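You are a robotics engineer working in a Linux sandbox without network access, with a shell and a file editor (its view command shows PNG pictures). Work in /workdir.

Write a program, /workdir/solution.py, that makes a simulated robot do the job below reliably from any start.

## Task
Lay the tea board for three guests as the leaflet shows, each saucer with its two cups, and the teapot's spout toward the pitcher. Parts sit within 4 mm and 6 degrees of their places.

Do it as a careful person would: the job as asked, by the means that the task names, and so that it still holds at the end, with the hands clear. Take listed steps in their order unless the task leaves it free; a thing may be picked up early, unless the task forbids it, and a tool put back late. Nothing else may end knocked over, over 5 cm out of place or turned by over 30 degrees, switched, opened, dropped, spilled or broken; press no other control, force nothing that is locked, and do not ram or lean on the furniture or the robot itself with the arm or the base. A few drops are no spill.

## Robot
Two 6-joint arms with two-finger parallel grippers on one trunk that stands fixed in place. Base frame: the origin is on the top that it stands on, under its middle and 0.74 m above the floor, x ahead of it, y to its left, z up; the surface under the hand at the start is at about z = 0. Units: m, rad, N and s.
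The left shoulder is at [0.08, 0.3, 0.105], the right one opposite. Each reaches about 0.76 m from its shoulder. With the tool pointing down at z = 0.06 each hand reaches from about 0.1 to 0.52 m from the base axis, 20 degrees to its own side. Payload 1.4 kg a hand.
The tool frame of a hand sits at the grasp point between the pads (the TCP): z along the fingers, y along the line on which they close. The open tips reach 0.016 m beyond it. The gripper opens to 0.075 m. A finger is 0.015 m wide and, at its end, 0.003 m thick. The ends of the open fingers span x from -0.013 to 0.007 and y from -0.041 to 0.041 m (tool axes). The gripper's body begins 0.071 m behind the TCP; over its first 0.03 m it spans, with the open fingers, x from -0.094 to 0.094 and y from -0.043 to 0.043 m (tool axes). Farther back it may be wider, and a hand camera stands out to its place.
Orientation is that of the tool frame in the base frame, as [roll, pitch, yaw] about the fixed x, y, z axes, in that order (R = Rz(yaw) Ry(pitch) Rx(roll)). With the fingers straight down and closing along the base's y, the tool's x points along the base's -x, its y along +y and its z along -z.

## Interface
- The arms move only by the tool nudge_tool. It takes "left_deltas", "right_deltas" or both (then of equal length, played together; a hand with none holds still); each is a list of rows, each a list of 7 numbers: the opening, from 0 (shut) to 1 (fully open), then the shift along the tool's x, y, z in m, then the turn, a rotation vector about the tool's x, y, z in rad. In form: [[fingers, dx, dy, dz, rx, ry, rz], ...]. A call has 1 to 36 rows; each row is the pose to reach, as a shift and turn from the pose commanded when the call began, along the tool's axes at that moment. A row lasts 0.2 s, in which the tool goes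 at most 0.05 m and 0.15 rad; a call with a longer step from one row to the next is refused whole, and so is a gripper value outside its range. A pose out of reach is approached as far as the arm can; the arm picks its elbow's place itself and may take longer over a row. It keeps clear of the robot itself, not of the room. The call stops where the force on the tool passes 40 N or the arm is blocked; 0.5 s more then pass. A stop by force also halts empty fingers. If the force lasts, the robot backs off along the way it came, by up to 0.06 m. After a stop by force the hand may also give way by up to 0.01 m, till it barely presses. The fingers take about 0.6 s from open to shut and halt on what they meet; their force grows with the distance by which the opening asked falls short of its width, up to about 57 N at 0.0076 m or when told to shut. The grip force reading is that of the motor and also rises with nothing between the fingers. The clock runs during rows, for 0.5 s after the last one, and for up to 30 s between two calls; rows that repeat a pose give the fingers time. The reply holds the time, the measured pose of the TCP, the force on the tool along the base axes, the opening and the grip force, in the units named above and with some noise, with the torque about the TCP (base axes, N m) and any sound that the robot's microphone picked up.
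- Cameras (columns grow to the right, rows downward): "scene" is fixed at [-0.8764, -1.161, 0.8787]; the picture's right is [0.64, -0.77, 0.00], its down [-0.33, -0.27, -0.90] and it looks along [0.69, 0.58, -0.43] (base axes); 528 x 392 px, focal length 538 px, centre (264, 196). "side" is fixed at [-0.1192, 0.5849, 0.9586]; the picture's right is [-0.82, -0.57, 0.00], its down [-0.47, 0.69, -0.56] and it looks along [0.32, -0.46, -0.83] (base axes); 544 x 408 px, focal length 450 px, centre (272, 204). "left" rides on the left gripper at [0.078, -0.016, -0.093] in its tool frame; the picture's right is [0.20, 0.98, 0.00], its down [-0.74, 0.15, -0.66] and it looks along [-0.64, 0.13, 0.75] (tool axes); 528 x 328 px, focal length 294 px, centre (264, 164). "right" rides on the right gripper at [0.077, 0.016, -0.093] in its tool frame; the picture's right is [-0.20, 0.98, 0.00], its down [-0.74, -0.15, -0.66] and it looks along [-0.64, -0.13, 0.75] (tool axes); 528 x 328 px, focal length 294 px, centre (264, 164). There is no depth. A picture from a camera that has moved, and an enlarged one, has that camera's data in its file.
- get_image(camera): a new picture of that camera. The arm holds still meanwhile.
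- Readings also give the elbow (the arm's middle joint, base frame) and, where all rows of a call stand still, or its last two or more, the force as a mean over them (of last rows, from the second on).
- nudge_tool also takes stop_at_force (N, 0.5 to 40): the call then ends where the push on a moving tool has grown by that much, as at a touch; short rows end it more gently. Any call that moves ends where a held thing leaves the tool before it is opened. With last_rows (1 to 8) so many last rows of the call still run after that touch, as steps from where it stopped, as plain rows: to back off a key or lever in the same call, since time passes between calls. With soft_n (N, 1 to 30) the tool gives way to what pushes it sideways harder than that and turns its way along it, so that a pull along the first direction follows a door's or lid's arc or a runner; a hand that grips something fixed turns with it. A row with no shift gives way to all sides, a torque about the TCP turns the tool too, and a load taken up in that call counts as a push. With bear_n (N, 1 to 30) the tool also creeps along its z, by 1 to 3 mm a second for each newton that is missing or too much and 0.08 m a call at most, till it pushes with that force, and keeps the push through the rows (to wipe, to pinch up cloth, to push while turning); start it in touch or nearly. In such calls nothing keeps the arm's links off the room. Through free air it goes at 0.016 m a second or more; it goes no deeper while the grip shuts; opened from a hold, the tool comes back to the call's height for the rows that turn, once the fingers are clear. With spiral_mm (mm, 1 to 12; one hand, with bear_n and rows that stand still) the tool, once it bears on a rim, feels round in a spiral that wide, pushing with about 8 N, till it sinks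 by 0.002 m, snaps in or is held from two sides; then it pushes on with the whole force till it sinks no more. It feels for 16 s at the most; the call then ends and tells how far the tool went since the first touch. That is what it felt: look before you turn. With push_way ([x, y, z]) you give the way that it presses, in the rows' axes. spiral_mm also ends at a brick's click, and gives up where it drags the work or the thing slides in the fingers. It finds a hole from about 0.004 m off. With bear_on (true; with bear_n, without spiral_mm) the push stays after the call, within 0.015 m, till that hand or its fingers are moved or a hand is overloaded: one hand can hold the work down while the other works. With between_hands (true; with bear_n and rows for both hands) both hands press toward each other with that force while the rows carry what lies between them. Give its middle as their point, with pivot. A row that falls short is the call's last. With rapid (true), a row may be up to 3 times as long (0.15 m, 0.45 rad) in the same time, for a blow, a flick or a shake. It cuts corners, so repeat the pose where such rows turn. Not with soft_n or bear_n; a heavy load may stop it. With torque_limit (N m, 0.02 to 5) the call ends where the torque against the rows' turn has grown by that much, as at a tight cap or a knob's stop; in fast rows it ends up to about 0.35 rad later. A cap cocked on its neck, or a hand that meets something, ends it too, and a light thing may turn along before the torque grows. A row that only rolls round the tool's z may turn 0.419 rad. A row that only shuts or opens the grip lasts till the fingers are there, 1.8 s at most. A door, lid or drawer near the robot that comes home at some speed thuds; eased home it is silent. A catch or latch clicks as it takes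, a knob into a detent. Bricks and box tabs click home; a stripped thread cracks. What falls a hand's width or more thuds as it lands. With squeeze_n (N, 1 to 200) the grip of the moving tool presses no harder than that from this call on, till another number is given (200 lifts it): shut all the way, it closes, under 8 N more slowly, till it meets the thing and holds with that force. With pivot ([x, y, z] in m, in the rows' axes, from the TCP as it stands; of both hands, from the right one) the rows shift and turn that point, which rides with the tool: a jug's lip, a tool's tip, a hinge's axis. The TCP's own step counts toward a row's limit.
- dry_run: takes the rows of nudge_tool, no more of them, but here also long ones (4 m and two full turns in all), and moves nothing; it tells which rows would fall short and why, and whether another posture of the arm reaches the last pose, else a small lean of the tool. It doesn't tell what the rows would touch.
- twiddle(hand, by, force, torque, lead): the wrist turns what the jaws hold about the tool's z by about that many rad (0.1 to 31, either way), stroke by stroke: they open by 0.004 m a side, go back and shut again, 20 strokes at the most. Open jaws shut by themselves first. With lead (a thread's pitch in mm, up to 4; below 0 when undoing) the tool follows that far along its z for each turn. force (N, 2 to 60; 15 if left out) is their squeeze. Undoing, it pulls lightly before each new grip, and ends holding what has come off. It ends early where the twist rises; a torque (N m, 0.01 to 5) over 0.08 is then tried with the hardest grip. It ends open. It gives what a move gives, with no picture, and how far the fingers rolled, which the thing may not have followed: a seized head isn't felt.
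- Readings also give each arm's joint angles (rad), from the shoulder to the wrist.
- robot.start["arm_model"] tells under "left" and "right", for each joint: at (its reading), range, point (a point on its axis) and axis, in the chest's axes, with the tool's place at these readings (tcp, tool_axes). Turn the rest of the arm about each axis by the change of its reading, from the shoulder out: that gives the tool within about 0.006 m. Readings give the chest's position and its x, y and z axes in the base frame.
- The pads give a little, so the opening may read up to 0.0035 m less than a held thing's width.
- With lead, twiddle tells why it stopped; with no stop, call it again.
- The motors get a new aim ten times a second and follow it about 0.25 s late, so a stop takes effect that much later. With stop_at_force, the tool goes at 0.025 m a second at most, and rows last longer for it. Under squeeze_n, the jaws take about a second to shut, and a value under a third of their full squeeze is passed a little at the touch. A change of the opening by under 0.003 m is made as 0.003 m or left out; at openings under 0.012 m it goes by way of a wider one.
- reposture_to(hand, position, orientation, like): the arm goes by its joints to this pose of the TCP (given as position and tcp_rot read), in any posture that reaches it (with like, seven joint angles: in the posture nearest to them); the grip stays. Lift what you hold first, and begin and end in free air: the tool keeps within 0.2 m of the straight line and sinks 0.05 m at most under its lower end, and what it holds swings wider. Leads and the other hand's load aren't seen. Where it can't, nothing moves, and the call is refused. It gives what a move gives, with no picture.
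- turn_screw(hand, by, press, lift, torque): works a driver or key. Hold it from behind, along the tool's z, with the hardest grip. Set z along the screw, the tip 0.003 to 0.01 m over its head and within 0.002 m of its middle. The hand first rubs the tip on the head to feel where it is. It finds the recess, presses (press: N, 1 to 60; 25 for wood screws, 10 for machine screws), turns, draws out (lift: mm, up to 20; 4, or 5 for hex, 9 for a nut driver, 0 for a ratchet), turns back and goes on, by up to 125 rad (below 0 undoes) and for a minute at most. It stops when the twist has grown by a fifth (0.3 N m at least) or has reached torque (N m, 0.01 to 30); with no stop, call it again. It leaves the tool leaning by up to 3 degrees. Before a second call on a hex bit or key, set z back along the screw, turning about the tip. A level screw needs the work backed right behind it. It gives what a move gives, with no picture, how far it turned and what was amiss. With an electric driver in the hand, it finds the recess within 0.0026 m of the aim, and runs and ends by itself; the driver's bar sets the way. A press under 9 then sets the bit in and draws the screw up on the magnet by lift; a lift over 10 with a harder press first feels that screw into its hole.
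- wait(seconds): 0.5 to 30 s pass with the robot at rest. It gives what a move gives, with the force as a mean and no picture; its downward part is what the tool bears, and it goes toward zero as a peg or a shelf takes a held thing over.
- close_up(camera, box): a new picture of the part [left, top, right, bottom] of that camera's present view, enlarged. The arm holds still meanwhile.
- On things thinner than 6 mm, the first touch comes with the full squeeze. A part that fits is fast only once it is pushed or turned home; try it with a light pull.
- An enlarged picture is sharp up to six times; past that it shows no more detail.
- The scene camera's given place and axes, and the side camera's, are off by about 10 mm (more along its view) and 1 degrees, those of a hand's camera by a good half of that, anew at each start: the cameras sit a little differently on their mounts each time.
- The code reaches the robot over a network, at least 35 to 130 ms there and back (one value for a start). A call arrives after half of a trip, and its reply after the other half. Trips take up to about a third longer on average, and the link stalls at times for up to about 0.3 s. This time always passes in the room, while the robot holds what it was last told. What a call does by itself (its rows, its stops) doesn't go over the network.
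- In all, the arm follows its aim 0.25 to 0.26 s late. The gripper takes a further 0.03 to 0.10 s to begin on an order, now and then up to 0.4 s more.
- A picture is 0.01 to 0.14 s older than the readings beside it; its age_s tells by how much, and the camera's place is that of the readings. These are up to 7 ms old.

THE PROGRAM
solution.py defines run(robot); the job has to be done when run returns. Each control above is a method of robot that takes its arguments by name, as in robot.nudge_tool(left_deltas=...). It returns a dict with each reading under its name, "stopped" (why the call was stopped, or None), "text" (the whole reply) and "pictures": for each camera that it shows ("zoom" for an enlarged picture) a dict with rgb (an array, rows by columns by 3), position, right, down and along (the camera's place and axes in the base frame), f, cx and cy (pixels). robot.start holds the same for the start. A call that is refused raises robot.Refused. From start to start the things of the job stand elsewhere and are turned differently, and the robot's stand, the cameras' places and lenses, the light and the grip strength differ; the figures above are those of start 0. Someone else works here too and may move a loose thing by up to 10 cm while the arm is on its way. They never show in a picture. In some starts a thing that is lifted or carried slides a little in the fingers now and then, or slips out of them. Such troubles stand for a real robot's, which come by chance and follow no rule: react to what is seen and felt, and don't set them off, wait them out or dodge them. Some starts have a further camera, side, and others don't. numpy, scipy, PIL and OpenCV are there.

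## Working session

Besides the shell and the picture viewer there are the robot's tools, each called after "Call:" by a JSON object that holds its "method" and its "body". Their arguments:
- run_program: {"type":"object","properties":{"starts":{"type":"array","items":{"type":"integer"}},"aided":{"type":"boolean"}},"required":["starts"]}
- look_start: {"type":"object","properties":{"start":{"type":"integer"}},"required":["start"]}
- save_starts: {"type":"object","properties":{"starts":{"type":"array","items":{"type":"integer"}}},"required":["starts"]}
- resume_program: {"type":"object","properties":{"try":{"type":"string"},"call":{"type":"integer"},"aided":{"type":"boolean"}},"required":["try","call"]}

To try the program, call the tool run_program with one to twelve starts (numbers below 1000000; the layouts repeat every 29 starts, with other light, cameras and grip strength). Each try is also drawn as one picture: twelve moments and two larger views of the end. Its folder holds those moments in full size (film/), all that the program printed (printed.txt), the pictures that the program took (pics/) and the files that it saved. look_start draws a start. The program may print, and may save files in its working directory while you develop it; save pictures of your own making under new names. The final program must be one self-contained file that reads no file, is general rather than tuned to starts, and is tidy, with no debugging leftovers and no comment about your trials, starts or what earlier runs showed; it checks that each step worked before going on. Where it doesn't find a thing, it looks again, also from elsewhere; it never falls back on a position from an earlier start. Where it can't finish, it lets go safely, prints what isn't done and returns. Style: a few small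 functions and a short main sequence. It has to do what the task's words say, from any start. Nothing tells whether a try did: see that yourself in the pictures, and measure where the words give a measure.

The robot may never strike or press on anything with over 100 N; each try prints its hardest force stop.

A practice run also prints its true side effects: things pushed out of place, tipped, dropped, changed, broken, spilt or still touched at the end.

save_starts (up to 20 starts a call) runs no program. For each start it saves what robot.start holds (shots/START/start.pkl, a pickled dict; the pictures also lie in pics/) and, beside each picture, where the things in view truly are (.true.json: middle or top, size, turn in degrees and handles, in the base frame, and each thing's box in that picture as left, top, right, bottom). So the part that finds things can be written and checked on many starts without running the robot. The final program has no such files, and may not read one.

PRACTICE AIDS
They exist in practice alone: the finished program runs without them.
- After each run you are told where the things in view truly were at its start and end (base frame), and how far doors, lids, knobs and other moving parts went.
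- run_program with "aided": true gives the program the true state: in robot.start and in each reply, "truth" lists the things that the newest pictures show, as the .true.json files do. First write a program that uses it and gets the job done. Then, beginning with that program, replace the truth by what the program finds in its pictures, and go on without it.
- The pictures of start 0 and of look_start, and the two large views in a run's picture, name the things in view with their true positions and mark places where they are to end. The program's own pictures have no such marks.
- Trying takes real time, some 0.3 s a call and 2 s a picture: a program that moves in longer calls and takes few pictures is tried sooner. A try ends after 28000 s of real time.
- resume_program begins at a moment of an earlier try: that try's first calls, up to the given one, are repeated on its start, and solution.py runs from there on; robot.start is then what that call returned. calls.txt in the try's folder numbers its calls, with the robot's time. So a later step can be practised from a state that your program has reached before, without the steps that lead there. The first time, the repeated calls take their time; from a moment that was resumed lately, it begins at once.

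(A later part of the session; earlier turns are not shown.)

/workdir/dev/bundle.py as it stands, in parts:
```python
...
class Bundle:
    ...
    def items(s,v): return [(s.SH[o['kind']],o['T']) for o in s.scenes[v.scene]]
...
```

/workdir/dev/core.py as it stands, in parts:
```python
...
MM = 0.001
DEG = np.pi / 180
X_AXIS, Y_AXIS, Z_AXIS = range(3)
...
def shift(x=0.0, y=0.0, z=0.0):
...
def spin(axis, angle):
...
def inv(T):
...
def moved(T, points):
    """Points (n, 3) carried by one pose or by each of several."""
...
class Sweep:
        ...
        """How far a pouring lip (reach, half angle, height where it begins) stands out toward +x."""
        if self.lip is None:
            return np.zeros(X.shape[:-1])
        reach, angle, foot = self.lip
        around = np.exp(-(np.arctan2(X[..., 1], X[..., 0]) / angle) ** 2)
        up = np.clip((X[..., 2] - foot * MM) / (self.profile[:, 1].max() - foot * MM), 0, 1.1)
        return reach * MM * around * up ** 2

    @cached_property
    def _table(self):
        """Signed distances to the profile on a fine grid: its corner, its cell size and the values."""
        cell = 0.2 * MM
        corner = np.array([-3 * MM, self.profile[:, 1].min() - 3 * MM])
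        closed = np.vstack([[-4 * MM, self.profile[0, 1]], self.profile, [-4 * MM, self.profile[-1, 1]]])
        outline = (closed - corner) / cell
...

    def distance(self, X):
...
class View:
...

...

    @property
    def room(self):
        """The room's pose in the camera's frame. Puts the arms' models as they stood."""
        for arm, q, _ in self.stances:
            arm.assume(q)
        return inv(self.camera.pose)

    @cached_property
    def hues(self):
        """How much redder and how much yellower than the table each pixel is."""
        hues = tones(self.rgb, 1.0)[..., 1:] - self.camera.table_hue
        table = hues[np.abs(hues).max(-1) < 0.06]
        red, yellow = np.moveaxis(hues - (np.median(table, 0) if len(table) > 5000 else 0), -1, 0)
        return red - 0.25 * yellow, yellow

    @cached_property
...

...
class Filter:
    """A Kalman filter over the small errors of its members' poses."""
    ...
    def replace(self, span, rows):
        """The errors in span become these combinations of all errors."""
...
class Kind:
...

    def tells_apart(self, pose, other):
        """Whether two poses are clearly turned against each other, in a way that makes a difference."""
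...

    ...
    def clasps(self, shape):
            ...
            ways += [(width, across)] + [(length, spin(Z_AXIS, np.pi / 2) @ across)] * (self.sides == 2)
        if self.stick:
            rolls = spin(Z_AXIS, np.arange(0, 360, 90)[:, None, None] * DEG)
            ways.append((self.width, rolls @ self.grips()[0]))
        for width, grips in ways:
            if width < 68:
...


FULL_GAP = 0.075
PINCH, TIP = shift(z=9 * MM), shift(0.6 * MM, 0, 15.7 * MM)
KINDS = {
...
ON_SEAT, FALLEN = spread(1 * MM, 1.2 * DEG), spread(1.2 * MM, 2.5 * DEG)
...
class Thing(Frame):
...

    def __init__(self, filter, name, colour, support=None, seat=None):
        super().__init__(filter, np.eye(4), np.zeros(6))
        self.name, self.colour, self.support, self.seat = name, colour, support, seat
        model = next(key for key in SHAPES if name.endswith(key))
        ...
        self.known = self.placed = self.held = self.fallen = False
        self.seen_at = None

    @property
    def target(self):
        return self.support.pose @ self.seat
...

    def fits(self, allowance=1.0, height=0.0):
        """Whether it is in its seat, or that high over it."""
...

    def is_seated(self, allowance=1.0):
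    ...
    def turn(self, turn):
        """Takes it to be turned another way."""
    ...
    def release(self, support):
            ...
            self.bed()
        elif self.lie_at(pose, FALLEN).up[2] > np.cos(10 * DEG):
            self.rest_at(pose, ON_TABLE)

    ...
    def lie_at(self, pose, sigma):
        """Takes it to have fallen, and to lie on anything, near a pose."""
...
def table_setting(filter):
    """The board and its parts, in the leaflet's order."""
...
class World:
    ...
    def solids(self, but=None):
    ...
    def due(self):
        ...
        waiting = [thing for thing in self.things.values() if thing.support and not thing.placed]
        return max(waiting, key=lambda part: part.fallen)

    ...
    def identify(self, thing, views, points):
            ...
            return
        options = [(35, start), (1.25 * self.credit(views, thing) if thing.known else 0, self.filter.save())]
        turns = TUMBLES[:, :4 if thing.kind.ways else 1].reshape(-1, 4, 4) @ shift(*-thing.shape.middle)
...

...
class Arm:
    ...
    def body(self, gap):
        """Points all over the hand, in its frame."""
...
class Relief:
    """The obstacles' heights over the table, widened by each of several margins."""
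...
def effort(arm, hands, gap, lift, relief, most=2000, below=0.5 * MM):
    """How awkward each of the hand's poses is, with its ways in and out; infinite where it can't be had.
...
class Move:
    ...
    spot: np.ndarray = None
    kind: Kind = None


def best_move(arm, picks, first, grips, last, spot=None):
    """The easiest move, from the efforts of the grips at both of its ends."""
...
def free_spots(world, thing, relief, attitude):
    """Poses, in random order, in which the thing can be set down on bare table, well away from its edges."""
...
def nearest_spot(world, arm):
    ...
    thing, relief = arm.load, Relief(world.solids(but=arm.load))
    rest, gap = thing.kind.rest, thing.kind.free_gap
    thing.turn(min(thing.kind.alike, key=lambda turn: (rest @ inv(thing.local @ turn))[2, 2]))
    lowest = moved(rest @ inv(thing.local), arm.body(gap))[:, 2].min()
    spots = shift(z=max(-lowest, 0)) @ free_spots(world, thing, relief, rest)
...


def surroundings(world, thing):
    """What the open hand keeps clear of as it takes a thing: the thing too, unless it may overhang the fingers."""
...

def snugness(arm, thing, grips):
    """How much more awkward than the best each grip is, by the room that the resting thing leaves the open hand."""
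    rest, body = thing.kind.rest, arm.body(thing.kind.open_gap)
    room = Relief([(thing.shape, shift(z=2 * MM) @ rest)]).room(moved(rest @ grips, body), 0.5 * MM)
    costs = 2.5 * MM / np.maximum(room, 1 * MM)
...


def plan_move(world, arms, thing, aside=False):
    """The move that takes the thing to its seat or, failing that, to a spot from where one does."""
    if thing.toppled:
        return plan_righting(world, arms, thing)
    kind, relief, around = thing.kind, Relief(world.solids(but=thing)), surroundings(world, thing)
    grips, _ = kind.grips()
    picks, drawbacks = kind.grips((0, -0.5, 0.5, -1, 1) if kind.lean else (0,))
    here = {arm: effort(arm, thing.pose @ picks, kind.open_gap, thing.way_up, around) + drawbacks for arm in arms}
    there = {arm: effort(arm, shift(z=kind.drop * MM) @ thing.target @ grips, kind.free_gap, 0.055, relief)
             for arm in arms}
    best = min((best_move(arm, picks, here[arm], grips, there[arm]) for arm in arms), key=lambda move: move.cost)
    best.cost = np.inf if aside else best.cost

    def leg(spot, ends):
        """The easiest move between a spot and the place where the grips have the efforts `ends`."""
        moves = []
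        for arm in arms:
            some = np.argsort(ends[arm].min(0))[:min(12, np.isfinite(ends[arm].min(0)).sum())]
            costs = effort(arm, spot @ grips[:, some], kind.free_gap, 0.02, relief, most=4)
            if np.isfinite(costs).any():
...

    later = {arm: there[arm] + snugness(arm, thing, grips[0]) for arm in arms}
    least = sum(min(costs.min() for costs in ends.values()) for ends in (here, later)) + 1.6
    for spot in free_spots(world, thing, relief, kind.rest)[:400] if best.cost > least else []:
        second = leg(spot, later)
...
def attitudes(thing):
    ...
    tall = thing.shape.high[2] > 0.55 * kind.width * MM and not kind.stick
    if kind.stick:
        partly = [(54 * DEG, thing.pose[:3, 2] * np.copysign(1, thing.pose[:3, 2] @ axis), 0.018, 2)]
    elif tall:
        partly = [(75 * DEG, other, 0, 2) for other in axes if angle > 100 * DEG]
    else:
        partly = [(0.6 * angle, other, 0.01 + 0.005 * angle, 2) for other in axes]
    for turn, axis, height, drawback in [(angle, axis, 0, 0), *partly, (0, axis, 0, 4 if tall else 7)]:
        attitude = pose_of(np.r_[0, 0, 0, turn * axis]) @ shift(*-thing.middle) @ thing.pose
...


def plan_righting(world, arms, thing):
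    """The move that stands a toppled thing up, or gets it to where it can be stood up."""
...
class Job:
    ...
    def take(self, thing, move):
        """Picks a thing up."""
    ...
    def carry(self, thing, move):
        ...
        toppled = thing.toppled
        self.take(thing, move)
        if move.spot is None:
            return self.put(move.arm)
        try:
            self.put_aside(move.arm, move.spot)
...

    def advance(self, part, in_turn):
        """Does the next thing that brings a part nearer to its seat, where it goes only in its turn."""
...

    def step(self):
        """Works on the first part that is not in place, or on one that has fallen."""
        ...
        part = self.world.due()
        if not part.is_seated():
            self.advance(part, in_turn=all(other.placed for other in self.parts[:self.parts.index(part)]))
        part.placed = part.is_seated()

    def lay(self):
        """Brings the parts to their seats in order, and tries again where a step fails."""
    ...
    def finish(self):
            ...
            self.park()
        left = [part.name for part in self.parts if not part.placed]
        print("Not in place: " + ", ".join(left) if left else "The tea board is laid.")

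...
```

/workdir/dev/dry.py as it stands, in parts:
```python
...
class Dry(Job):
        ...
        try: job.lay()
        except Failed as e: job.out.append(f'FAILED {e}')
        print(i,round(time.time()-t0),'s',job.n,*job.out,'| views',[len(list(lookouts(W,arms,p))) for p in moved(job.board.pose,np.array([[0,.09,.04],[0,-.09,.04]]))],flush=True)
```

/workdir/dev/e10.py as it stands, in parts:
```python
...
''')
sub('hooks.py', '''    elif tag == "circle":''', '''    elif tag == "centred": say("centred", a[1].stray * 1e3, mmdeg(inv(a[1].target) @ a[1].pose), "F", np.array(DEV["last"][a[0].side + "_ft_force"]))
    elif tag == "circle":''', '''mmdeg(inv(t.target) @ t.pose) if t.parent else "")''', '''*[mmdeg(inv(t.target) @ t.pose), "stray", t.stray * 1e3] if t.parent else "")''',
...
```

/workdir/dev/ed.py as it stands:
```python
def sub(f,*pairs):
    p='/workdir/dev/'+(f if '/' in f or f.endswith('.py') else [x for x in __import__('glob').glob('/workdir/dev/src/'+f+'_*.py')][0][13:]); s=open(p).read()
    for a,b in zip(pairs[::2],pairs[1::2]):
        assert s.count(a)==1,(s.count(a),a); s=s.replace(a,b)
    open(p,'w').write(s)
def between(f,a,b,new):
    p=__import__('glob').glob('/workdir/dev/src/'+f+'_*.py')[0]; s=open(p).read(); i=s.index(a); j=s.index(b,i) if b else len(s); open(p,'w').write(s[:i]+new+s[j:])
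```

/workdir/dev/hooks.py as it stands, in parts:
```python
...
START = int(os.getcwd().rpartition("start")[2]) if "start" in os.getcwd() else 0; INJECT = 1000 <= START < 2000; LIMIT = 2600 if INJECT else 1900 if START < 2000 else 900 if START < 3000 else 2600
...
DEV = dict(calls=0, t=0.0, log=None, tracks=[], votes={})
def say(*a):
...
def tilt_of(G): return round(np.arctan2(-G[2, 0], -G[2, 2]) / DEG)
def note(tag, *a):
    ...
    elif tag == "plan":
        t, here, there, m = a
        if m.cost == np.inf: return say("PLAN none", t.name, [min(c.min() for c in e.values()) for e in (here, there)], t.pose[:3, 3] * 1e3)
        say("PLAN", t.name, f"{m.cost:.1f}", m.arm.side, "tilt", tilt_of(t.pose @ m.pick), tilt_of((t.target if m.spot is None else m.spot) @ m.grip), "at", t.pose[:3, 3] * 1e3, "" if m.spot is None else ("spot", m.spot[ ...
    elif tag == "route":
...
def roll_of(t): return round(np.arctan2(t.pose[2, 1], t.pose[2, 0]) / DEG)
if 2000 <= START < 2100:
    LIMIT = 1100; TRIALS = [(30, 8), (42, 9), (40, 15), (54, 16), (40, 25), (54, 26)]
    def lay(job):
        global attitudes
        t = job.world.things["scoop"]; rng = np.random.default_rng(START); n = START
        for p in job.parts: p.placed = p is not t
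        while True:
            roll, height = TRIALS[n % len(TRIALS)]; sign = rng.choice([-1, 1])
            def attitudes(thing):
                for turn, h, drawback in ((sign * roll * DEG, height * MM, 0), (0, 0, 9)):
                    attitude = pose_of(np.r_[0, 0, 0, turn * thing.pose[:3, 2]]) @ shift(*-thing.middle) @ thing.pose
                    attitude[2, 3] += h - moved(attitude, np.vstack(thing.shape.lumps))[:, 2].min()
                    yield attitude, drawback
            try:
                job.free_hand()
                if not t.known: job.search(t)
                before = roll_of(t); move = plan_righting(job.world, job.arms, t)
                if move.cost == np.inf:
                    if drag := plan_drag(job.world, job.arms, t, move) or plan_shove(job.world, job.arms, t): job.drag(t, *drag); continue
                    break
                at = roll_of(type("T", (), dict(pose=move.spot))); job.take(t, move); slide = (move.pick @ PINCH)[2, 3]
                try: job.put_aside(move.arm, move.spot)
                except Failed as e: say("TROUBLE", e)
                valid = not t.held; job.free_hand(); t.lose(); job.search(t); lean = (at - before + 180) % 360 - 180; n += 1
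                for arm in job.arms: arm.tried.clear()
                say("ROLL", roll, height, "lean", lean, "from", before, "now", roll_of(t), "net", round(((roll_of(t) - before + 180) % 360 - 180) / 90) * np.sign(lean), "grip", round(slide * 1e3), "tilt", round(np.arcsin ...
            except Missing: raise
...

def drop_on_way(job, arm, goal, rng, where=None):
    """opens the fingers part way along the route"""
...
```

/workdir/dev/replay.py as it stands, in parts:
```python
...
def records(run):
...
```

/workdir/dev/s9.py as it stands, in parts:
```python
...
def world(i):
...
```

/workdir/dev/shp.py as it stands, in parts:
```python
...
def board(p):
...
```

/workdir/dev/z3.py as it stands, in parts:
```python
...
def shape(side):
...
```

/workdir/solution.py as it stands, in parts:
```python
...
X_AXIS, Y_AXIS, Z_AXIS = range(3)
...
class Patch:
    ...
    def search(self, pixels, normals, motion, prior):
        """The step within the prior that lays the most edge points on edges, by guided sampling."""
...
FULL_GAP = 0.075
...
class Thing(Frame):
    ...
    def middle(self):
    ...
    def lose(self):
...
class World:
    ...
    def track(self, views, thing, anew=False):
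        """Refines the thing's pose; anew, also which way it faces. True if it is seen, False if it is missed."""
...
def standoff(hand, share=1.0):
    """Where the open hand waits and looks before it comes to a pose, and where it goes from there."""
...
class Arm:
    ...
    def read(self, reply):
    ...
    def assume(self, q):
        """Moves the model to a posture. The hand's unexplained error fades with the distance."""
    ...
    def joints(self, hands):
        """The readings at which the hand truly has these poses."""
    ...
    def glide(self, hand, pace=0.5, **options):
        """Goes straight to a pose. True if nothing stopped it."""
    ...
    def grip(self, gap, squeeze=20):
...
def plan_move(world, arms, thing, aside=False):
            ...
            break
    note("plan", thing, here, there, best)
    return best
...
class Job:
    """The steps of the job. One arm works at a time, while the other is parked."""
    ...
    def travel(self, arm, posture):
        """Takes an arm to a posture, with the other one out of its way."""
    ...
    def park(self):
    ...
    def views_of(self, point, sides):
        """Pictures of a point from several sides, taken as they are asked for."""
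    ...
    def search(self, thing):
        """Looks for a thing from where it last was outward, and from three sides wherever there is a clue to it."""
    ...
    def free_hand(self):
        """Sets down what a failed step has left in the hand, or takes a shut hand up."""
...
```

```bash
cd /workdir/dev; export OMP_NUM_THREADS=1 OPENBLAS_NUM_THREADS=1; python - <<'E'
from ed import *
sub('p6','''    def tells_apart(self, pose, other):''','''    @cached_property
    def flats(self):
        """The turns in which it is held and fits alike: a stick's handle and its hole are square."""
        return spin(Z_AXIS, np.arange(4) * QUARTER) if self.stick else self.alike

    def tells_apart(self, pose, other):''')
sub('p6','''        if self.stick:
            rolls = spin(Z_AXIS, np.arange(0, 360, 90)[:, None, None] * DEG)
            ways.append((self.width, rolls @ self.grips()[0]))
''','''        if self.stick:
            ways.append((self.width, self.flats[:, None] @ self.grips()[0][0]))
''')
sub('p6','FULL_GAP = 0.075\n','FULL_GAP, QUARTER = 0.075, np.pi / 2\n')
sub('p6','''self.name, self.colour, self.support, self.seat = name, colour, support, seat''','''self.name, self.colour, self.support, self.place = name, colour, support, place''')
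sub('p6','support=None, seat=None):','support=None, place=None):')
sub('p6','''        self.seen_at = None

    @property
    def target(self):''','''        self.seen_at, self.twist = None, 0

    @property
    def seat(self):
        """Its place on its support, where for a while it may have to stand `twist` quarter turns off."""
        return self.place @ spin(Z_AXIS, self.twist * QUARTER)

    @property
    def target(self):''')
sub('p6','''    @property
    def up(self):
        """Where the side points that is on top when it rests."""
        ups = (self.pose @ self.kind.alike @ inv(self.kind.rest))[:, :3, 2]
        return ups[ups[:, 2].argmax()]
''','''    @property
    def face(self):
        """Which of its flats is on top."""
        return max(self.kind.flats, key=lambda turn: (self.pose @ turn @ inv(self.kind.rest))[2, 2].round(6))

    @property
    def up(self):
        """Where the side points that would be on top if it rested."""
        return (self.pose @ self.face @ inv(self.kind.rest))[:3, 2]

    @property
    def rolled(self):
        """Whether it lies on another of its flats than when it rests, or stands turned in its seat."""
        return bool(self.twist if self.parent else self.kind.tells_apart(np.eye(4), self.face))
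''')
sub('p6','''    def fits(self, allowance''','''    def resting(self, face):
        """Its pose when it lies on the table at the origin, with one of its flats on top."""
        pose = self.kind.rest @ inv(face)
        return shift(z=-moved(pose, self.shape.skin)[:, 2].min(initial=0)) @ pose

    def fits(self, allowance''')
sub('p6','.up[2] > np.cos(10 * DEG):','.up[2] > np.cos(10 * DEG) and not self.rolled:')
sub('p6','key=lambda part: part.fallen)','key=lambda part: part.fallen and (part.toppled or not part.rolled))')
sub('p6','''        options = [(35, start), (1.25 * self.credit''','''        favour = 1.11 if thing.kind.stick else 1.25
        options = [(35, start), (favour * self.credit''')
sub('p8','''    rest, gap = thing.kind.rest, thing.kind.free_gap
    thing.turn(min(thing.kind.alike, key=lambda turn: (rest @ inv(thing.local @ turn))[2, 2]))
''','''    rest = min(map(thing.resting, thing.kind.flats), key=lambda rest: (rest @ inv(thing.local))[2, 2])
    gap = thing.kind.free_gap
''')
sub('p8','''    kind: Kind = None

''','''    kind: Kind = None
    twist: int = 0

''')
sub('p8','''def snugness(arm, thing, grips):''','''def snugness(arm, thing, rest, grips):''')
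sub('p8','''    rest, body = thing.kind.rest, arm.body(thing.kind.open_gap)
''','''    body = arm.body(thing.kind.open_gap)
''')
sub('p8','''def plan_move(world, arms, thing, aside=False):
    """The move that takes the thing to its seat or, failing that, to a spot from where one does."""
    if thing.toppled:
        return plan_righting(world, arms, thing)
    kind, relief, around = thing.kind, Relief(world.solids(but=thing)), surroundings(world, thing)
    grips, _ = kind.grips()
    picks, drawbacks = kind.grips((0, -0.5, 0.5, -1, 1) if kind.lean else (0,))
    here = {arm: effort(arm, thing.pose @ picks, kind.open_gap, thing.way_up, around) + drawbacks for arm in arms}
    there = {arm: effort(arm, shift(z=kind.drop * MM) @ thing.target @ grips, kind.free_gap, 0.055, relief)
             for arm in arms}
''','''def plan_move(world, arms, thing, aside=False):
    """The next move for a thing. A rolled stick may go into its hole turned, to be taken again from another side."""
    if thing.toppled:
        return plan_righting(world, arms, thing)
    faces = thing.kind.flats if thing.parent else [thing.face]
    ways = product(faces, (0, 1, -1, 2)) if thing.rolled else [(np.eye(4), 0)]
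    moves = (replace(plan_transfer(world, arms, thing, aside, face, twist), twist=twist) for face, twist in ways)
    return min(moves, key=lambda move: move.cost + 4 * abs(move.twist))


def plan_transfer(world, arms, thing, aside, face, twist):
    """The move that takes the thing to its seat or, failing that, to a spot from where one does."""
    kind, relief, around = thing.kind, Relief(world.solids(but=thing)), surroundings(world, thing)
    picks, drawbacks = kind.grips((0, -0.5, 0.5, -1, 1) if kind.lean else (0,))
    picks, grips, rest = face @ picks, face @ kind.grips()[0], thing.resting(face)
    goal = shift(z=kind.drop * MM) @ thing.support.pose @ thing.place @ spin(Z_AXIS, twist * QUARTER)
    here = {arm: effort(arm, thing.pose @ picks, kind.open_gap, thing.way_up, around) + drawbacks for arm in arms}
    there = {arm: effort(arm, goal @ grips, kind.free_gap, 0.055, relief) for arm in arms}
''')
sub('p8','snugness(arm, thing, grips[0])','snugness(arm, thing, rest, grips[0])')
sub('p8','free_spots(world, thing, relief, kind.rest)[:400]','free_spots(world, thing, relief, rest)[:400]')
sub('p8','''    if kind.stick:
        partly = [(54 * DEG, thing.pose[:3, 2] * np.copysign(1, thing.pose[:3, 2] @ axis), 0.018, 2)]
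    elif tall:
        partly = [(75 * DEG, other, 0, 2) for other in axes if angle > 100 * DEG]
    else:
        partly = [(0.6 * angle, other, 0.01 + 0.005 * angle, 2) for other in axes]
''','''    if tall:
        partly = [(75 * DEG, other, 0, 2) for other in axes if angle > 100 * DEG]
    else:
        partly = [(0.6 * angle, other, 0.01 + 0.005 * angle, 2) for other in axes if not kind.stick]
''')
sub('p9','''        self.take(thing, move)
        if move.spot is None:
            return''','''        self.take(thing, move)
        thing.twist = move.twist
        if move.spot is None:
            return''')
sub('p9','''    def step(self):''','''    def is_done(self, part):
        """Whether a part is seated, and turned as nearly right as the hands can get it."""
        if not part.is_seated():
            return False
        return not part.twist or abs(plan_move(self.world, self.arms, part).twist) >= abs(part.twist)

    def step(self):''')
sub('p9','''        if not part.is_seated():
            self.advance(part, in_turn=all(other.placed for other in self.parts[:self.parts.index(part)]))
        part.placed = part.is_seated()''','''        if not self.is_done(part):
            self.advance(part, in_turn=all(other.placed for other in self.parts[:self.parts.index(part)]))
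        part.placed = self.is_done(part)''')
sub('p9','if not part.placed]\n        print','if part.twist or not part.placed]\n        print')
E
python mk.py; python - <<'E'
from core import *
for n,t in table_setting(Filter()).items():
    if t.support: print(n, round(t.resting(np.eye(4))[2,3]-t.kind.rest[2,3],6), t.rolled, end='; ')
E
grep -n "\.seat *=\|\.seat," *.py | grep -v "^core\|final_v1" | cut -c1-140
```

```text
pan 0.0 False; grate 0.0 False; teapot 0.0 False; infuser 0.0 False; lid 0.0 False; pitcher 0.0 False; strainer 0.0 False; block 0.0 False; scoop 0.0 False; brush 0.0 False; green saucer 0.0 False; white saucer 0.0 False; blue saucer 0.0 False; green aroma cup 0.0 False; white aroma cup 0.0 False; blue aroma cup 0.0 False; green tasting cup 0.0 False; white tasting cup 0.0 False; blue tasting cup 0.0 False; dry2.py:27:    for p in parts[:parts.index(t)]: p.parent,p.local,p.known,p.placed=p.support,p.seat,True,True
dry2.py:40:        for p in parts[:parts.index(t)]: p.parent,p.local,p.known,p.placed=p.support,p.seat,True,True
dry3.py:8:    elif any(np.abs(step_of(inv(t.target)@pose@turn)*[1,1,2,.04,.04,.04*(t.kind.ways>0)]).max()<2*MM for turn in t.kind.alike): t.
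e1.py:75:s=s.replace("""    for p in parts[:parts.index(t)]: p.parent,p.local,p.known,p.placed=p.support,p.seat,True,True
e1.py:78:    for p in parts[:parts.index(t)]: p.parent,p.local,p.known,p.placed=p.support,p.seat,True,True
mkdrops.py:4:    for p in parts[:parts.index(t)]: p.parent,p.local,p.known,p.placed=p.support,p.seat,True,True
sol_keep.py:782:        self.name, self.colour, self.support, self.seat = name, colour, support, seat
t24.py:5:    for p in parts[:parts.index(t)]: p.parent,p.local,p.known,p.placed=p.support,p.seat,True,True
t25.py:5:    for p in parts[:parts.index(t)]: p.parent,p.local,p.known,p.placed=p.support,p.seat,True,True
t32.py:7:    for p in parts[:parts.index(t)]: p.parent,p.local,p.known,p.placed=p.support,p.seat,True,True
t35.py:4:    for p in job.parts[:job.parts.index(t)]: p.parent,p.local,p.known,p.placed=p.support,p.seat,True,True
```

```bash
cd /workdir/dev; export OMP_NUM_THREADS=1 OPENBLAS_NUM_THREADS=1; python - <<'E'
from ed import *
sub('p9','''        if not part.is_seated():
            return False
        return not part.twist or abs(plan_move(self.world, self.arms, part).twist) >= abs(part.twist)
''','''        if not part.is_seated() or not part.twist:
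            return part.is_seated()
        move = plan_move(self.world, self.arms, part)
        return move.cost == np.inf or abs(move.twist) >= abs(part.twist)
''')
E
python mk.py; sed -n '/def drag/,/^if __name__/p' dry.py | cut -c1-260; cat > t37.py <<'E'
from dry import *
for seed in map(int,sys.argv[1:]):
  for r in (1,2,3):
    W,arms=s9.world(seed); job=Dry(W,arms,routes=True,all=True); t=W.things['scoop']; job.parts=job.parts[:job.parts.index(t)+1]; t0=time.time()
    for p in job.parts[:-1]: p.parent,p.local,p.known,p.placed=p.support,p.seat,True,True
    spots=free_spots(W,t,Relief(W.solids(but=t)),t.resting(t.kind.flats[r])); t.lie_at(spots[(seed*3+r)%len(spots)],FALLEN)
    try: job.lay()
    except Failed as e: job.out.append(f'FAILED {e}')
    print(seed,r,'twist',t.twist,round(time.time()-t0),'s',*job.out,flush=True)
E
timeout 550 python t37.py 0 1 2 3 4 7 10 12 20 2>&1 | cut -c1-200
```

```text
    def drag(s,t,A,p,way): s.out.append(f'DRAG {short(t.name)} {A.side[0]} {way[:2,3]*1e3}'); t.local=way@t.local
    def take(s,t,m):
        A=m.arm; k=m.kind or t.kind; s.n+=1; A.tried.append(t.pose@m.pick)
        if m.spot is not None or m.cost>2.2 or s.all: s.out.append(f"{'' if t is s.part else '('+short(s.part.name)+')'}{'R-'*int(t.toppled)}{short(t.name)}{'>' if m.spot is not None else ':'}{A.side[0]}{m.cost:.1f}/{tilt(t.pose@m.pick)},{tilt((t.target if m.s
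        A.gap=k.open_gap; s.travel(A,A.joints(standoff(t.pose@m.pick))); A.q=A.joints(shift(z=t.way_up)@t.pose@m.pick); A.gap=k.width*MM; A.load=t; t.local=inv(m.grip); t.parent=None; t.placed=t.fallen=False; s.grip=m.grip
    def put(s,A):
        t=A.load; s.travel(A,A.joints(shift(z=(t.kind.depth+15)*MM)@t.target@s.grip)); A.load=None; A.gap=t.kind.free_gap; A.q=A.joints(standoff(shift(z=t.kind.drop*MM)@t.target@s.grip)); t.parent,t.local=t.support,t.seat
    def put_aside(s,A,spot):
        t=A.load; s.travel(A,A.joints(shift(z=.02)@spot@s.grip)); A.load=None; A.gap=t.kind.free_gap; A.q=A.joints(standoff(spot@s.grip)); t.local=spot; t.release(None)
if __name__=='__main__':
0 1 twist 0 19 s scoop>r3.2/5,5 scoop:r2.1/-30,60 scoop:l1.0/45,45
0 2 twist 0 19 s scoop>r3.2/5,5 scoop:l1.8/45,-45 scoop:l1.1/45,45
0 3 twist 0 6 s scoop>r3.2/10,10 scoop:l2.3/50,-40
1 1 twist 0 25 s scoop>r3.2/-15,-15 scoop:r2.0/-25,65 scoop:l1.0/45,45
1 2 twist 0 21 s scoop:l2.0/35,-55 scoop:l1.0/45,45
1 3 twist 0 2 s scoop:l1.9/35,-55
2 1 twist 0 25 s scoop>l3.4/5,5 scoop:l1.9/-25,65 scoop:l1.6/45,45
2 2 twist 0 29 s scoop>r3.7/5,5 scoop:l2.8/50,-40 scoop>l3.6/55,-35 scoop:l2.7/50,-40
2 3 twist 0 7 s scoop>r3.7/10,10 scoop:l2.8/50,-40
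3 1 twist 0 16 s scoop>l3.7/-10,-10 scoop:l1.9/-25,65 scoop:l1.9/45,45
3 2 twist 0 28 s scoop>r3.3/5,5 scoop:l2.3/-30,60 scoop:l1.9/45,45 scoop:l2.7/45,45
3 3 twist 1 11 s scoop>r3.2/0,0 scoop:l2.3/-35,55
4 1 twist -1 7 s scoop:l1.9/-35,55
4 2 twist 2 11 s scoop>l3.6/0,0 scoop:l2.3/-30,60
4 3 twist 1 11 s scoop>r3.4/-10,-10 scoop:l2.3/-35,55
7 1 twist 0 18 s scoop:r2.0/-25,65 scoop:l1.1/45,45
7 2 twist 0 17 s scoop:l2.7/-15,75 scoop:l1.1/45,45
7 3 twist 0 6 s scoop>l3.7/0,0 scoop:l2.2/-25,65
10 1 twist 0 20 s scoop>r3.3/0,0 scoop:l2.3/-35,55 scoop:l2.2/45,45
10 2 twist 0 30 s scoop>l3.4/10,10 scoop:l1.8/-30,60 scoop:l2.2/45,45 scoop:l3.0/45,45
10 3 twist 0 20 s scoop>r3.4/15,15 scoop:l2.3/-35,55 scoop:l4.5/45,45
12 1 twist 0 23 s scoop:l2.1/-30,60 scoop:l1.3/45,45
12 2 twist 0 26 s scoop>l3.2/10,10 scoop:l1.8/-30,60 scoop:l1.3/45,45
12 3 twist 0 5 s scoop>l3.1/10,10 scoop:l1.7/-35,55
20 1 twist 0 16 s scoop:l2.1/-35,55 scoop:l1.8/45,45
20 2 twist 0 30 s scoop>r3.5/0,0 scoop:l1.9/-30,60 scoop:l1.8/45,45 scoop:l2.6/45,45
20 3 twist 1 11 s scoop>r3.2/5,5 scoop:l1.8/-35,55
```

```bash
cd /workdir/dev; export OMP_NUM_THREADS=1 OPENBLAS_NUM_THREADS=1; python - <<'E'
from ov import *
R=records('/workdir/runs/039_start2003'); print(next(x for r in R for x in r[2].get('truth',[]) if 'scoop' in x['name']))
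s=open('hooks.py').read()
a=s.index('if 2000 <= START < 2100:'); b=s.index('def drop_on_way')
s=s[:a]+'''if 2000 <= START < 2100:
    LIMIT = 1200; plain_lay = Job.lay
    def lay(job):
        W = job.world; t = W.things["scoop"]; rng = np.random.default_rng(START)
        for p in job.parts: p.placed = p.name != "block"
        plain_lay(job)
        while True:
            try:
                job.free_hand(); t.placed = False
                if not t.known: job.search(t)
                if t.parent is None and (t.rolled or t.toppled or t.fallen and t.middle[2] > 0.015):
                    say("ROLLED", roll_of(t)); plain_lay(job)
                    for view in job.views_of(t.middle, 1): seen = W.track([view], t)
                    say("RESULT twist", t.twist, "seen", seen, [(x["centre"], x["turn"]) for x in DEV["truth"] if "scoop" in x["name"]]); t.placed = False
                move = plan_move(W, job.arms, t)
                if move.cost == np.inf: job.advance(t, True); continue
                job.take(t, move); arm = move.arm; relief = Relief(W.solids(but=t)); spots = free_spots(W, t, relief, t.kind.rest); spots = spots[np.abs(spots[:, 1, 3] - job.board.pose[1, 3]) < 0.4]
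                poses = np.array([shift(z=rng.uniform(0.09, 0.13)) @ spots[rng.integers(len(spots))] @ shift(*t.shape.middle) @ spin(Y_AXIS, rng.uniform(-1, 1)) @ spin(Z_AXIS, rng.choice([-1, 1]) * rng.uniform(0.9, 2)) @ shift(*-t.shape.middle) for _ in range(600)]) @ inv(t.local)
                costs = effort(arm, poses, 0.075, 0.02, relief); job.travel(arm, arm.joints(poses[costs.argmin()]))
                arm.assume(arm.q); say("INJECT drop", t.middle * 1e3); t.lose(); arm.load = None; arm.grip(FULL_GAP); arm.glide(standoff(arm.pose) @ spin(X_AXIS, 0)); job.park()
            except Missing: raise
            except Failed as e: say("TROUBLE", e)
    Job.lay = lay


'''+s[b:]
s=s.replace('''"tilt", tilt_of(t.pose @ m.pick), tilt_of((t.target if m.spot is None else m.spot) @ m.grip),''','''"tilt", tilt_of(t.pose @ m.pick), tilt_of((t.target if m.spot is None else m.spot) @ m.grip), *(["twist", t.twist, ">", a[4]] if t.rolled else []),''').replace('''        t, here, there, m = a
        if m.cost == np.inf: return say(''','''        t, here, there, m = a[:4]
        if m.cost == np.inf: return t.rolled or say(''')
open('hooks.py','w').write(s)
from ed import *
sub('p8','note("plan", thing, here, there, best)','note("plan", thing, here, there, best, twist)')
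E
python mk.py hooks.py; python -c "import ast;ast.parse(open('../solution.py').read())"
```

```text
{'name': 'bamboo scoop', 'centre': [0.542, 0.17, 0.006], 'size': [0.022, 0.012, 0.138], 'yaw': -2.0, 'tilt': 90, 'foot_top_z': [0.0, 0.012]}
```

```bash
cd /workdir/dev; sed -i 's/(x\["centre"\], x\["turn"\])/(x["centre"], x["yaw"])/' hooks.py; python mk.py hooks.py; python -c "print([(s,s%29) for s in range(2030,2062)])"
```

```text
[(2030, 0), (2031, 1), (2032, 2), (2033, 3), (2034, 4), (2035, 5), (2036, 6), (2037, 7), (2038, 8), (2039, 9), (2040, 10), (2041, 11), (2042, 12), (2043, 13), (2044, 14), (2045, 15), (2046, 16), (2047, 17), (2048, 18), (2049, 19), (2050, 20), (2051, 21), (2052, 22), (2053, 23), (2054, 24), (2055, 25), (2056, 26), (2057, 27), (2058, 28), (2059, 0), (2060, 1), (2061, 2)]
```

Call:
{"method": "run_program", "body": {"starts": [2030,2031,2033,2037,2045,2048], "aided": true}}

```text
start 2030: the program ran to its end; ended at 1204 s after 446 calls; force stops 0; side effects: none; picture: runs/040_start2030/film.png
truly, at the start (base frame, m): drip pan middle [0.109, -0.139, 0.015], turned -58.0 degrees; bamboo grate middle [0.347, -0.286, 0.009], turned -87.0 degrees; clay teapot middle [0.453, -0.303, 0.031], turned -87.0 degrees; teapot infuser middle [0.221, -0.316, 0.024], turned -46.0 degrees; clay lid middle [0.455, -0.476, 0.016], turned 39.0 degrees; sharing pitcher middle [0.631, -0.267, 0.033], turned 41.0 degrees; copper strainer middle [0.569, -0.358, 0.01], turned -78.0 degrees; tool block middle [0.226, -0.484, 0.025], turned -129.0 degrees; bamboo scoop middle [0.541, 0.027, 0.006], turned -14.0 degrees; pot brush middle [0.541, -0.134, 0.006], turned -160.0 degrees; green oblong saucer middle [0.193, 0.207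, 0.008], turned -120.0 degrees; green tasting cup middle [0.611, 0.285, 0.015], turned 112.0 degrees; green aroma cup middle [0.387, 0.404, 0.025], turned -120.0 degrees; white oblong saucer middle [0.518, 0.293, 0.008], turned 106.0 degrees; white tasting cup middle [0.369, 0.326, 0.015], turned 76.0 degrees; white aroma cup middle [0.624, 0.404, 0.025], turned 13.0 degrees
truly, at the end (base frame, m): drip pan middle [0.109, -0.139, 0.015], turned -58.0 degrees; bamboo grate middle [0.347, -0.286, 0.009], turned -87.0 degrees; clay teapot middle [0.453, -0.303, 0.031], turned -92.0 degrees; teapot infuser middle [0.221, -0.316, 0.024], turned -46.0 degrees; clay lid middle [0.455, -0.476, 0.016], turned 39.0 degrees; sharing pitcher middle [0.631, -0.267, 0.033], turned 41.0 degrees; copper strainer middle [0.569, -0.358, 0.01], turned -78.0 degrees; tool block middle [0.417, 0.14, 0.039], turned -89.0 degrees; bamboo scoop middle [0.311, 0.195, 0.006], turned -82.0 degrees; pot brush middle [0.541, -0.134, 0.006], turned -160.0 degrees; green oblong saucer middle [0.193, 0.207, 0.008], turned -120.0 degrees; green tasting cup middle [0.611, 0.285, 0.015], turned 112.0 degrees; green aroma cup middle [0.387, 0.404, 0.025], turned -120.0 degrees; white oblong saucer middle [0.518, 0.293, 0.008], turned 106.0 degrees; white tasting cup middle [0.369, 0.326, 0.015], turned 76.0 degrees; white aroma cup middle [0.624, 0.404, 0.025], turned 13.0 degrees
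Stopped: dev limit
CRASH ": rows}, **options)
  File "solution.py", line 2373, in call
    if DEV["t"] > LIMIT: raise TimeoutError("dev limit")
                         ^^^^^^^^^^^^^^^^^^^^^^^^^^^^^^^
TimeoutError: dev limit

start 2031: the program ran to its end; ended at 1214 s after 430 calls; force stops 0; side effects: none; picture: runs/040_start2031/film.png
truly, at the start (base frame, m): drip pan middle [0.219, -0.392, 0.015], turned 138.0 degrees; bamboo grate middle [0.353, -0.359, 0.009], turned -86.0 degrees; clay teapot middle [0.458, -0.374, 0.031], turned -83.0 degrees; teapot infuser middle [0.333, -0.596, 0.024], turned -152.0 degrees; clay lid middle [0.518, -0.562, 0.016], turned -24.0 degrees; sharing pitcher middle [0.341, -0.498, 0.033], turned -101.0 degrees; copper strainer middle [0.598, -0.469, 0.01], turned -58.0 degrees; tool block middle [0.249, -0.499, 0.025], turned 107.0 degrees; bamboo scoop middle [0.521, -0.011, 0.006], turned 4.0 degrees; pot brush middle [0.517, -0.195, 0.006], turned -178.0 degrees; green oblong saucer middle [0.195, -0.047, 0.008], turned -10.0 degrees; green tasting cup middle [0.199, 0.12, 0.015], turned 102.0 degrees; green aroma cup middle [0.494, 0.291, 0.025], turned -70.0 degrees; white oblong saucer middle [0.105, 0.109, 0.008], turned 60.0 degrees; white tasting cup middle [0.377, 0.189, 0.015], turned 27.0 degrees; white aroma cup middle [0.674, 0.226, 0.025], turned -50.0 degrees
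truly, at the end (base frame, m): drip pan middle [0.219, -0.392, 0.015], turned 138.0 degrees; bamboo grate middle [0.353, -0.359, 0.009], turned -86.0 degrees; clay teapot middle [0.458, -0.374, 0.031], turned -83.0 degrees; teapot infuser middle [0.333, -0.596, 0.024], turned -152.0 degrees; clay lid middle [0.518, -0.562, 0.016], turned -24.0 degrees; sharing pitcher middle [0.341, -0.498, 0.033], turned -101.0 degrees; copper strainer middle [0.598, -0.469, 0.01], turned -58.0 degrees; tool block middle [0.417, 0.04, 0.039], turned 89.0 degrees; bamboo scoop middle [0.435, 0.04, 0.093], turned -92.0 degrees; pot brush middle [0.517, -0.195, 0.006], turned -178.0 degrees; green oblong saucer middle [0.195, -0.047, 0.008], turned -10.0 degrees; green tasting cup middle [0.199, 0.12, 0.015], turned 102.0 degrees; green aroma cup middle [0.494, 0.291, 0.025], turned -70.0 degrees; white oblong saucer middle [0.105, 0.109, 0.008], turned 60.0 degrees; white tasting cup middle [0.377, 0.189, 0.015], turned 27.0 degrees; white aroma cup middle [0.674, 0.226, 0.025], turned -50.0 degrees
Stopped: dev limit
CRASH ": rows}, **options)
  File "solution.py", line 2373, in call
    if DEV["t"] > LIMIT: raise TimeoutError("dev limit")
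                         ^^^^^^^^^^^^^^^^^^^^^^^^^^^^^^^
TimeoutError: dev limit

start 2033: the program ran to its end; ended at 1218 s after 591 calls; force stops 0; side effects: none; picture: runs/040_start2033/film.png
truly, at the start (base frame, m): drip pan middle [0.108, 0.137, 0.015], turned -9.0 degrees; bamboo grate middle [0.531, -0.181, 0.009], turned 136.0 degrees; clay teapot middle [0.383, 0.012, 0.031], turned 5.0 degrees; teapot infuser middle [0.369, -0.2, 0.024], turned -72.0 degrees; clay lid middle [0.247, -0.064, 0.016], turned -76.0 degrees; sharing pitcher middle [0.54, 0.051, 0.033], turned 165.0 degrees; copper strainer middle [0.574, -0.06, 0.01], turned -67.0 degrees; tool block middle [0.164, 0.258, 0.025], turned 92.0 degrees; bamboo scoop middle [0.51, 0.421, 0.006], turned -5.0 degrees; pot brush middle [0.505, 0.223, 0.006], turned 180.0 degrees; green oblong saucer middle [0.341, 0.596, 0.008], turned 95.0 degrees; green tasting cup middle [0.472, 0.792, 0.015], turned -3.0 degrees; green aroma cup middle [0.201, 0.502, 0.025], turned -98.0 degrees; white oblong saucer middle [0.443, 0.546, 0.008], turned 77.0 degrees; white tasting cup middle [0.164, 0.405, 0.015], turned 90.0 degrees; white aroma cup middle [0.507, 0.635, 0.025], turned -106.0 degrees
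truly, at the end (base frame, m): drip pan middle [0.108, 0.137, 0.015], turned -9.0 degrees; bamboo grate middle [0.531, -0.181, 0.009], turned 136.0 degrees; clay teapot middle [0.383, 0.012, 0.031], turned 5.0 degrees; teapot infuser middle [0.369, -0.2, 0.024], turned -72.0 degrees; clay lid middle [0.247, -0.064, 0.016], turned -76.0 degrees; sharing pitcher middle [0.54, 0.051, 0.033], turned 165.0 degrees; copper strainer middle [0.574, -0.06, 0.01], turned -67.0 degrees; tool block middle [0.252, 0.06, 0.015], turned -143.0 degrees; bamboo scoop middle [0.229, 0.291, 0.01], turned -83.0 degrees; pot brush middle [0.505, 0.223, 0.006], turned 180.0 degrees; green oblong saucer middle [0.341, 0.596, 0.008], turned 95.0 degrees; green tasting cup middle [0.472, 0.792, 0.015], turned -3.0 degrees; green aroma cup middle [0.201, 0.502, 0.025], turned -98.0 degrees; white oblong saucer middle [0.443, 0.546, 0.008], turned 77.0 degrees; white tasting cup middle [0.164, 0.405, 0.015], turned 90.0 degrees; white aroma cup middle [0.507, 0.635, 0.025], turned -106.0 degrees
Stopped: dev limit
CRASH ": rows}, **options)
  File "solution.py", line 2373, in call
    if DEV["t"] > LIMIT: raise TimeoutError("dev limit")
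                         ^^^^^^^^^^^^^^^^^^^^^^^^^^^^^^^
TimeoutError: dev limit

start 2037: the program ran to its end; ended at 1226 s after 443 calls; force stops 0; side effects: none; picture: runs/040_start2037/film.png
truly, at the start (base frame, m): drip pan middle [0.17, -0.486, 0.015], turned -165.0 degrees; bamboo grate middle [0.335, -0.491, 0.009], turned 50.0 degrees; clay teapot middle [0.46, -0.506, 0.031], turned -87.0 degrees; teapot infuser middle [0.286, -0.698, 0.024], turned 30.0 degrees; clay lid middle [0.59, -0.589, 0.016], turned 107.0 degrees; sharing pitcher middle [0.545, -0.415, 0.033], turned -90.0 degrees; copper strainer middle [0.661, -0.469, 0.01], turned 163.0 degrees; tool block middle [0.382, -0.726, 0.025], turned -83.0 degrees; bamboo scoop middle [0.514, -0.042, 0.006], turned 6.0 degrees; pot brush middle [0.534, -0.28, 0.006], turned -159.0 degrees; green oblong saucer middle [0.33, 0.15, 0.008], turned -46.0 degrees; green tasting cup middle [0.457, 0.278, 0.015], turned 164.0 degrees; green aroma cup middle [0.344, 0.291, 0.025], turned 29.0 degrees; white oblong saucer middle [0.447, 0.11, 0.008], turned -114.0 degrees; white tasting cup middle [0.103, 0.007, 0.015], turned -67.0 degrees; white aroma cup middle [0.53, 0.25, 0.025], turned -87.0 degrees
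truly, at the end (base frame, m): drip pan middle [0.17, -0.486, 0.015], turned -165.0 degrees; bamboo grate middle [0.335, -0.491, 0.009], turned 50.0 degrees; clay teapot middle [0.46, -0.506, 0.031], turned -87.0 degrees; teapot infuser middle [0.286, -0.698, 0.024], turned 30.0 degrees; clay lid middle [0.59, -0.589, 0.016], turned 107.0 degrees; sharing pitcher middle [0.545, -0.415, 0.033], turned -90.0 degrees; copper strainer middle [0.661, -0.469, 0.01], turned 163.0 degrees; tool block middle [0.449, 0.043, 0.025], turned 80.0 degrees; bamboo scoop middle [0.393, 0.06, 0.026], turned 75.0 degrees; pot brush middle [0.534, -0.28, 0.006], turned -159.0 degrees; green oblong saucer middle [0.33, 0.15, 0.008], turned -46.0 degrees; green tasting cup middle [0.457, 0.278, 0.015], turned 164.0 degrees; green aroma cup middle [0.344, 0.291, 0.025], turned 29.0 degrees; white oblong saucer middle [0.447, 0.11, 0.008], turned -114.0 degrees; white tasting cup middle [0.103, 0.007, 0.015], turned -67.0 degrees; white aroma cup middle [0.53, 0.25, 0.025], turned -87.0 degrees
Stopped: dev limit
CRASH ": rows}, **options)
  File "solution.py", line 2373, in call
    if DEV["t"] > LIMIT: raise TimeoutError("dev limit")
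                         ^^^^^^^^^^^^^^^^^^^^^^^^^^^^^^^
TimeoutError: dev limit

start 2045: the program ran to its end; ended at 1205 s after 609 calls; force stops 0; side effects: none; picture: runs/040_start2045/film.png
truly, at the start (base frame, m): drip pan middle [0.194, 0.061, 0.015], turned -114.0 degrees; bamboo grate middle [0.207, -0.181, 0.009], turned 168.0 degrees; clay teapot middle [0.417, -0.186, 0.031], turned -94.0 degrees; teapot infuser middle [0.393, -0.322, 0.024], turned 172.0 degrees; clay lid middle [0.175, -0.072, 0.016], turned 34.0 degrees; sharing pitcher middle [0.545, -0.097, 0.033], turned -97.0 degrees; copper strainer middle [0.572, -0.232, 0.01], turned -105.0 degrees; tool block middle [0.566, -0.336, 0.025], turned -2.0 degrees; bamboo scoop middle [0.537, 0.203, 0.006], turned -16.0 degrees; pot brush middle [0.523, 0.019, 0.006], turned 177.0 degrees; green oblong saucer middle [0.159, 0.408, 0.008], turned -179.0 degrees; green tasting cup middle [0.641, 0.343, 0.015], turned 81.0 degrees; green aroma cup middle [0.615, 0.446, 0.025], turned -96.0 degrees; white oblong saucer middle [0.393, 0.498, 0.008], turned 52.0 degrees; white tasting cup middle [0.35, 0.348, 0.015], turned 156.0 degrees; white aroma cup middle [0.517, 0.521, 0.025], turned 22.0 degrees
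truly, at the end (base frame, m): drip pan middle [0.194, 0.061, 0.015], turned -114.0 degrees; bamboo grate middle [0.207, -0.181, 0.009], turned 168.0 degrees; clay teapot middle [0.417, -0.186, 0.031], turned -94.0 degrees; teapot infuser middle [0.393, -0.322, 0.024], turned 172.0 degrees; clay lid middle [0.175, -0.072, 0.016], turned 34.0 degrees; sharing pitcher middle [0.545, -0.097, 0.033], turned -97.0 degrees; copper strainer middle [0.572, -0.232, 0.01], turned -105.0 degrees; tool block middle [0.417, 0.24, 0.039], turned -91.0 degrees; bamboo scoop middle [0.435, 0.239, 0.093], turned 179.0 degrees; pot brush middle [0.523, 0.019, 0.006], turned 177.0 degrees; green oblong saucer middle [0.159, 0.408, 0.008], turned -179.0 degrees; green tasting cup middle [0.641, 0.343, 0.015], turned 81.0 degrees; green aroma cup middle [0.615, 0.446, 0.025], turned -96.0 degrees; white oblong saucer middle [0.393, 0.498, 0.008], turned 52.0 degrees; white tasting cup middle [0.35, 0.348, 0.015], turned 156.0 degrees; white aroma cup middle [0.517, 0.521, 0.025], turned 22.0 degrees
Stopped: dev limit
CRASH ": rows}, **options)
  File "solution.py", line 2373, in call
    if DEV["t"] > LIMIT: raise TimeoutError("dev limit")
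                         ^^^^^^^^^^^^^^^^^^^^^^^^^^^^^^^
TimeoutError: dev limit

start 2048: the program ran to its end; ended at 1209 s after 577 calls; force stops 0; side effects: gongfu scoop is still touched; picture: runs/040_start2048/film.png
truly, at the start (base frame, m): drip pan middle [0.009, -0.154, 0.015], turned -146.0 degrees; bamboo grate middle [0.233, -0.242, 0.009], turned 18.0 degrees; clay teapot middle [0.45, -0.239, 0.031], turned -83.0 degrees; teapot infuser middle [0.325, -0.455, 0.024], turned -97.0 degrees; clay lid middle [0.229, -0.406, 0.016], turned 88.0 degrees; sharing pitcher middle [0.613, -0.245, 0.033], turned 100.0 degrees; copper strainer middle [0.591, -0.395, 0.01], turned -123.0 degrees; tool block middle [0.402, -0.374, 0.025], turned -129.0 degrees; bamboo scoop middle [0.472, 0.115, 0.006], turned -4.0 degrees; pot brush middle [0.482, -0.081, 0.006], turned 176.0 degrees; green oblong saucer middle [0.148, 0.046, 0.008], turned -81.0 degrees; green tasting cup middle [0.537, 0.338, 0.015], turned 164.0 degrees; green aroma cup middle [0.409, 0.467, 0.025], turned 80.0 degrees; white oblong saucer middle [0.429, 0.327, 0.008], turned -129.0 degrees; white aroma cup middle [0.506, 0.457, 0.025], turned 179.0 degrees; blue oblong saucer middle [0.233, 0.361, 0.008], turned 149.0 degrees
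truly, at the end (base frame, m): drip pan middle [0.009, -0.154, 0.015], turned -146.0 degrees; bamboo grate middle [0.233, -0.242, 0.009], turned 18.0 degrees; clay teapot middle [0.45, -0.239, 0.031], turned -83.0 degrees; teapot infuser middle [0.325, -0.455, 0.024], turned -97.0 degrees; clay lid middle [0.229, -0.406, 0.016], turned 88.0 degrees; sharing pitcher middle [0.613, -0.245, 0.033], turned 100.0 degrees; copper strainer middle [0.591, -0.395, 0.01], turned -123.0 degrees; tool block middle [0.367, 0.19, 0.039], turned -90.0 degrees; bamboo scoop middle [0.359, -0.199, 0.087], turned -50.0 degrees; pot brush middle [0.482, -0.081, 0.006], turned 176.0 degrees; green oblong saucer middle [0.148, 0.046, 0.008], turned -81.0 degrees; green tasting cup middle [0.537, 0.338, 0.015], turned 164.0 degrees; green aroma cup middle [0.409, 0.467, 0.025], turned 80.0 degrees; white oblong saucer middle [0.429, 0.327, 0.008], turned -129.0 degrees; white aroma cup middle [0.506, 0.457, 0.025], turned 179.0 degrees; blue oblong saucer middle [0.233, 0.361, 0.008], turned 149.0 degrees
Stopped: dev limit
CRASH ": rows}, **options)
  File "solution.py", line 2373, in call
    if DEV["t"] > LIMIT: raise TimeoutError("dev limit")
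                         ^^^^^^^^^^^^^^^^^^^^^^^^^^^^^^^
TimeoutError: dev limit
```

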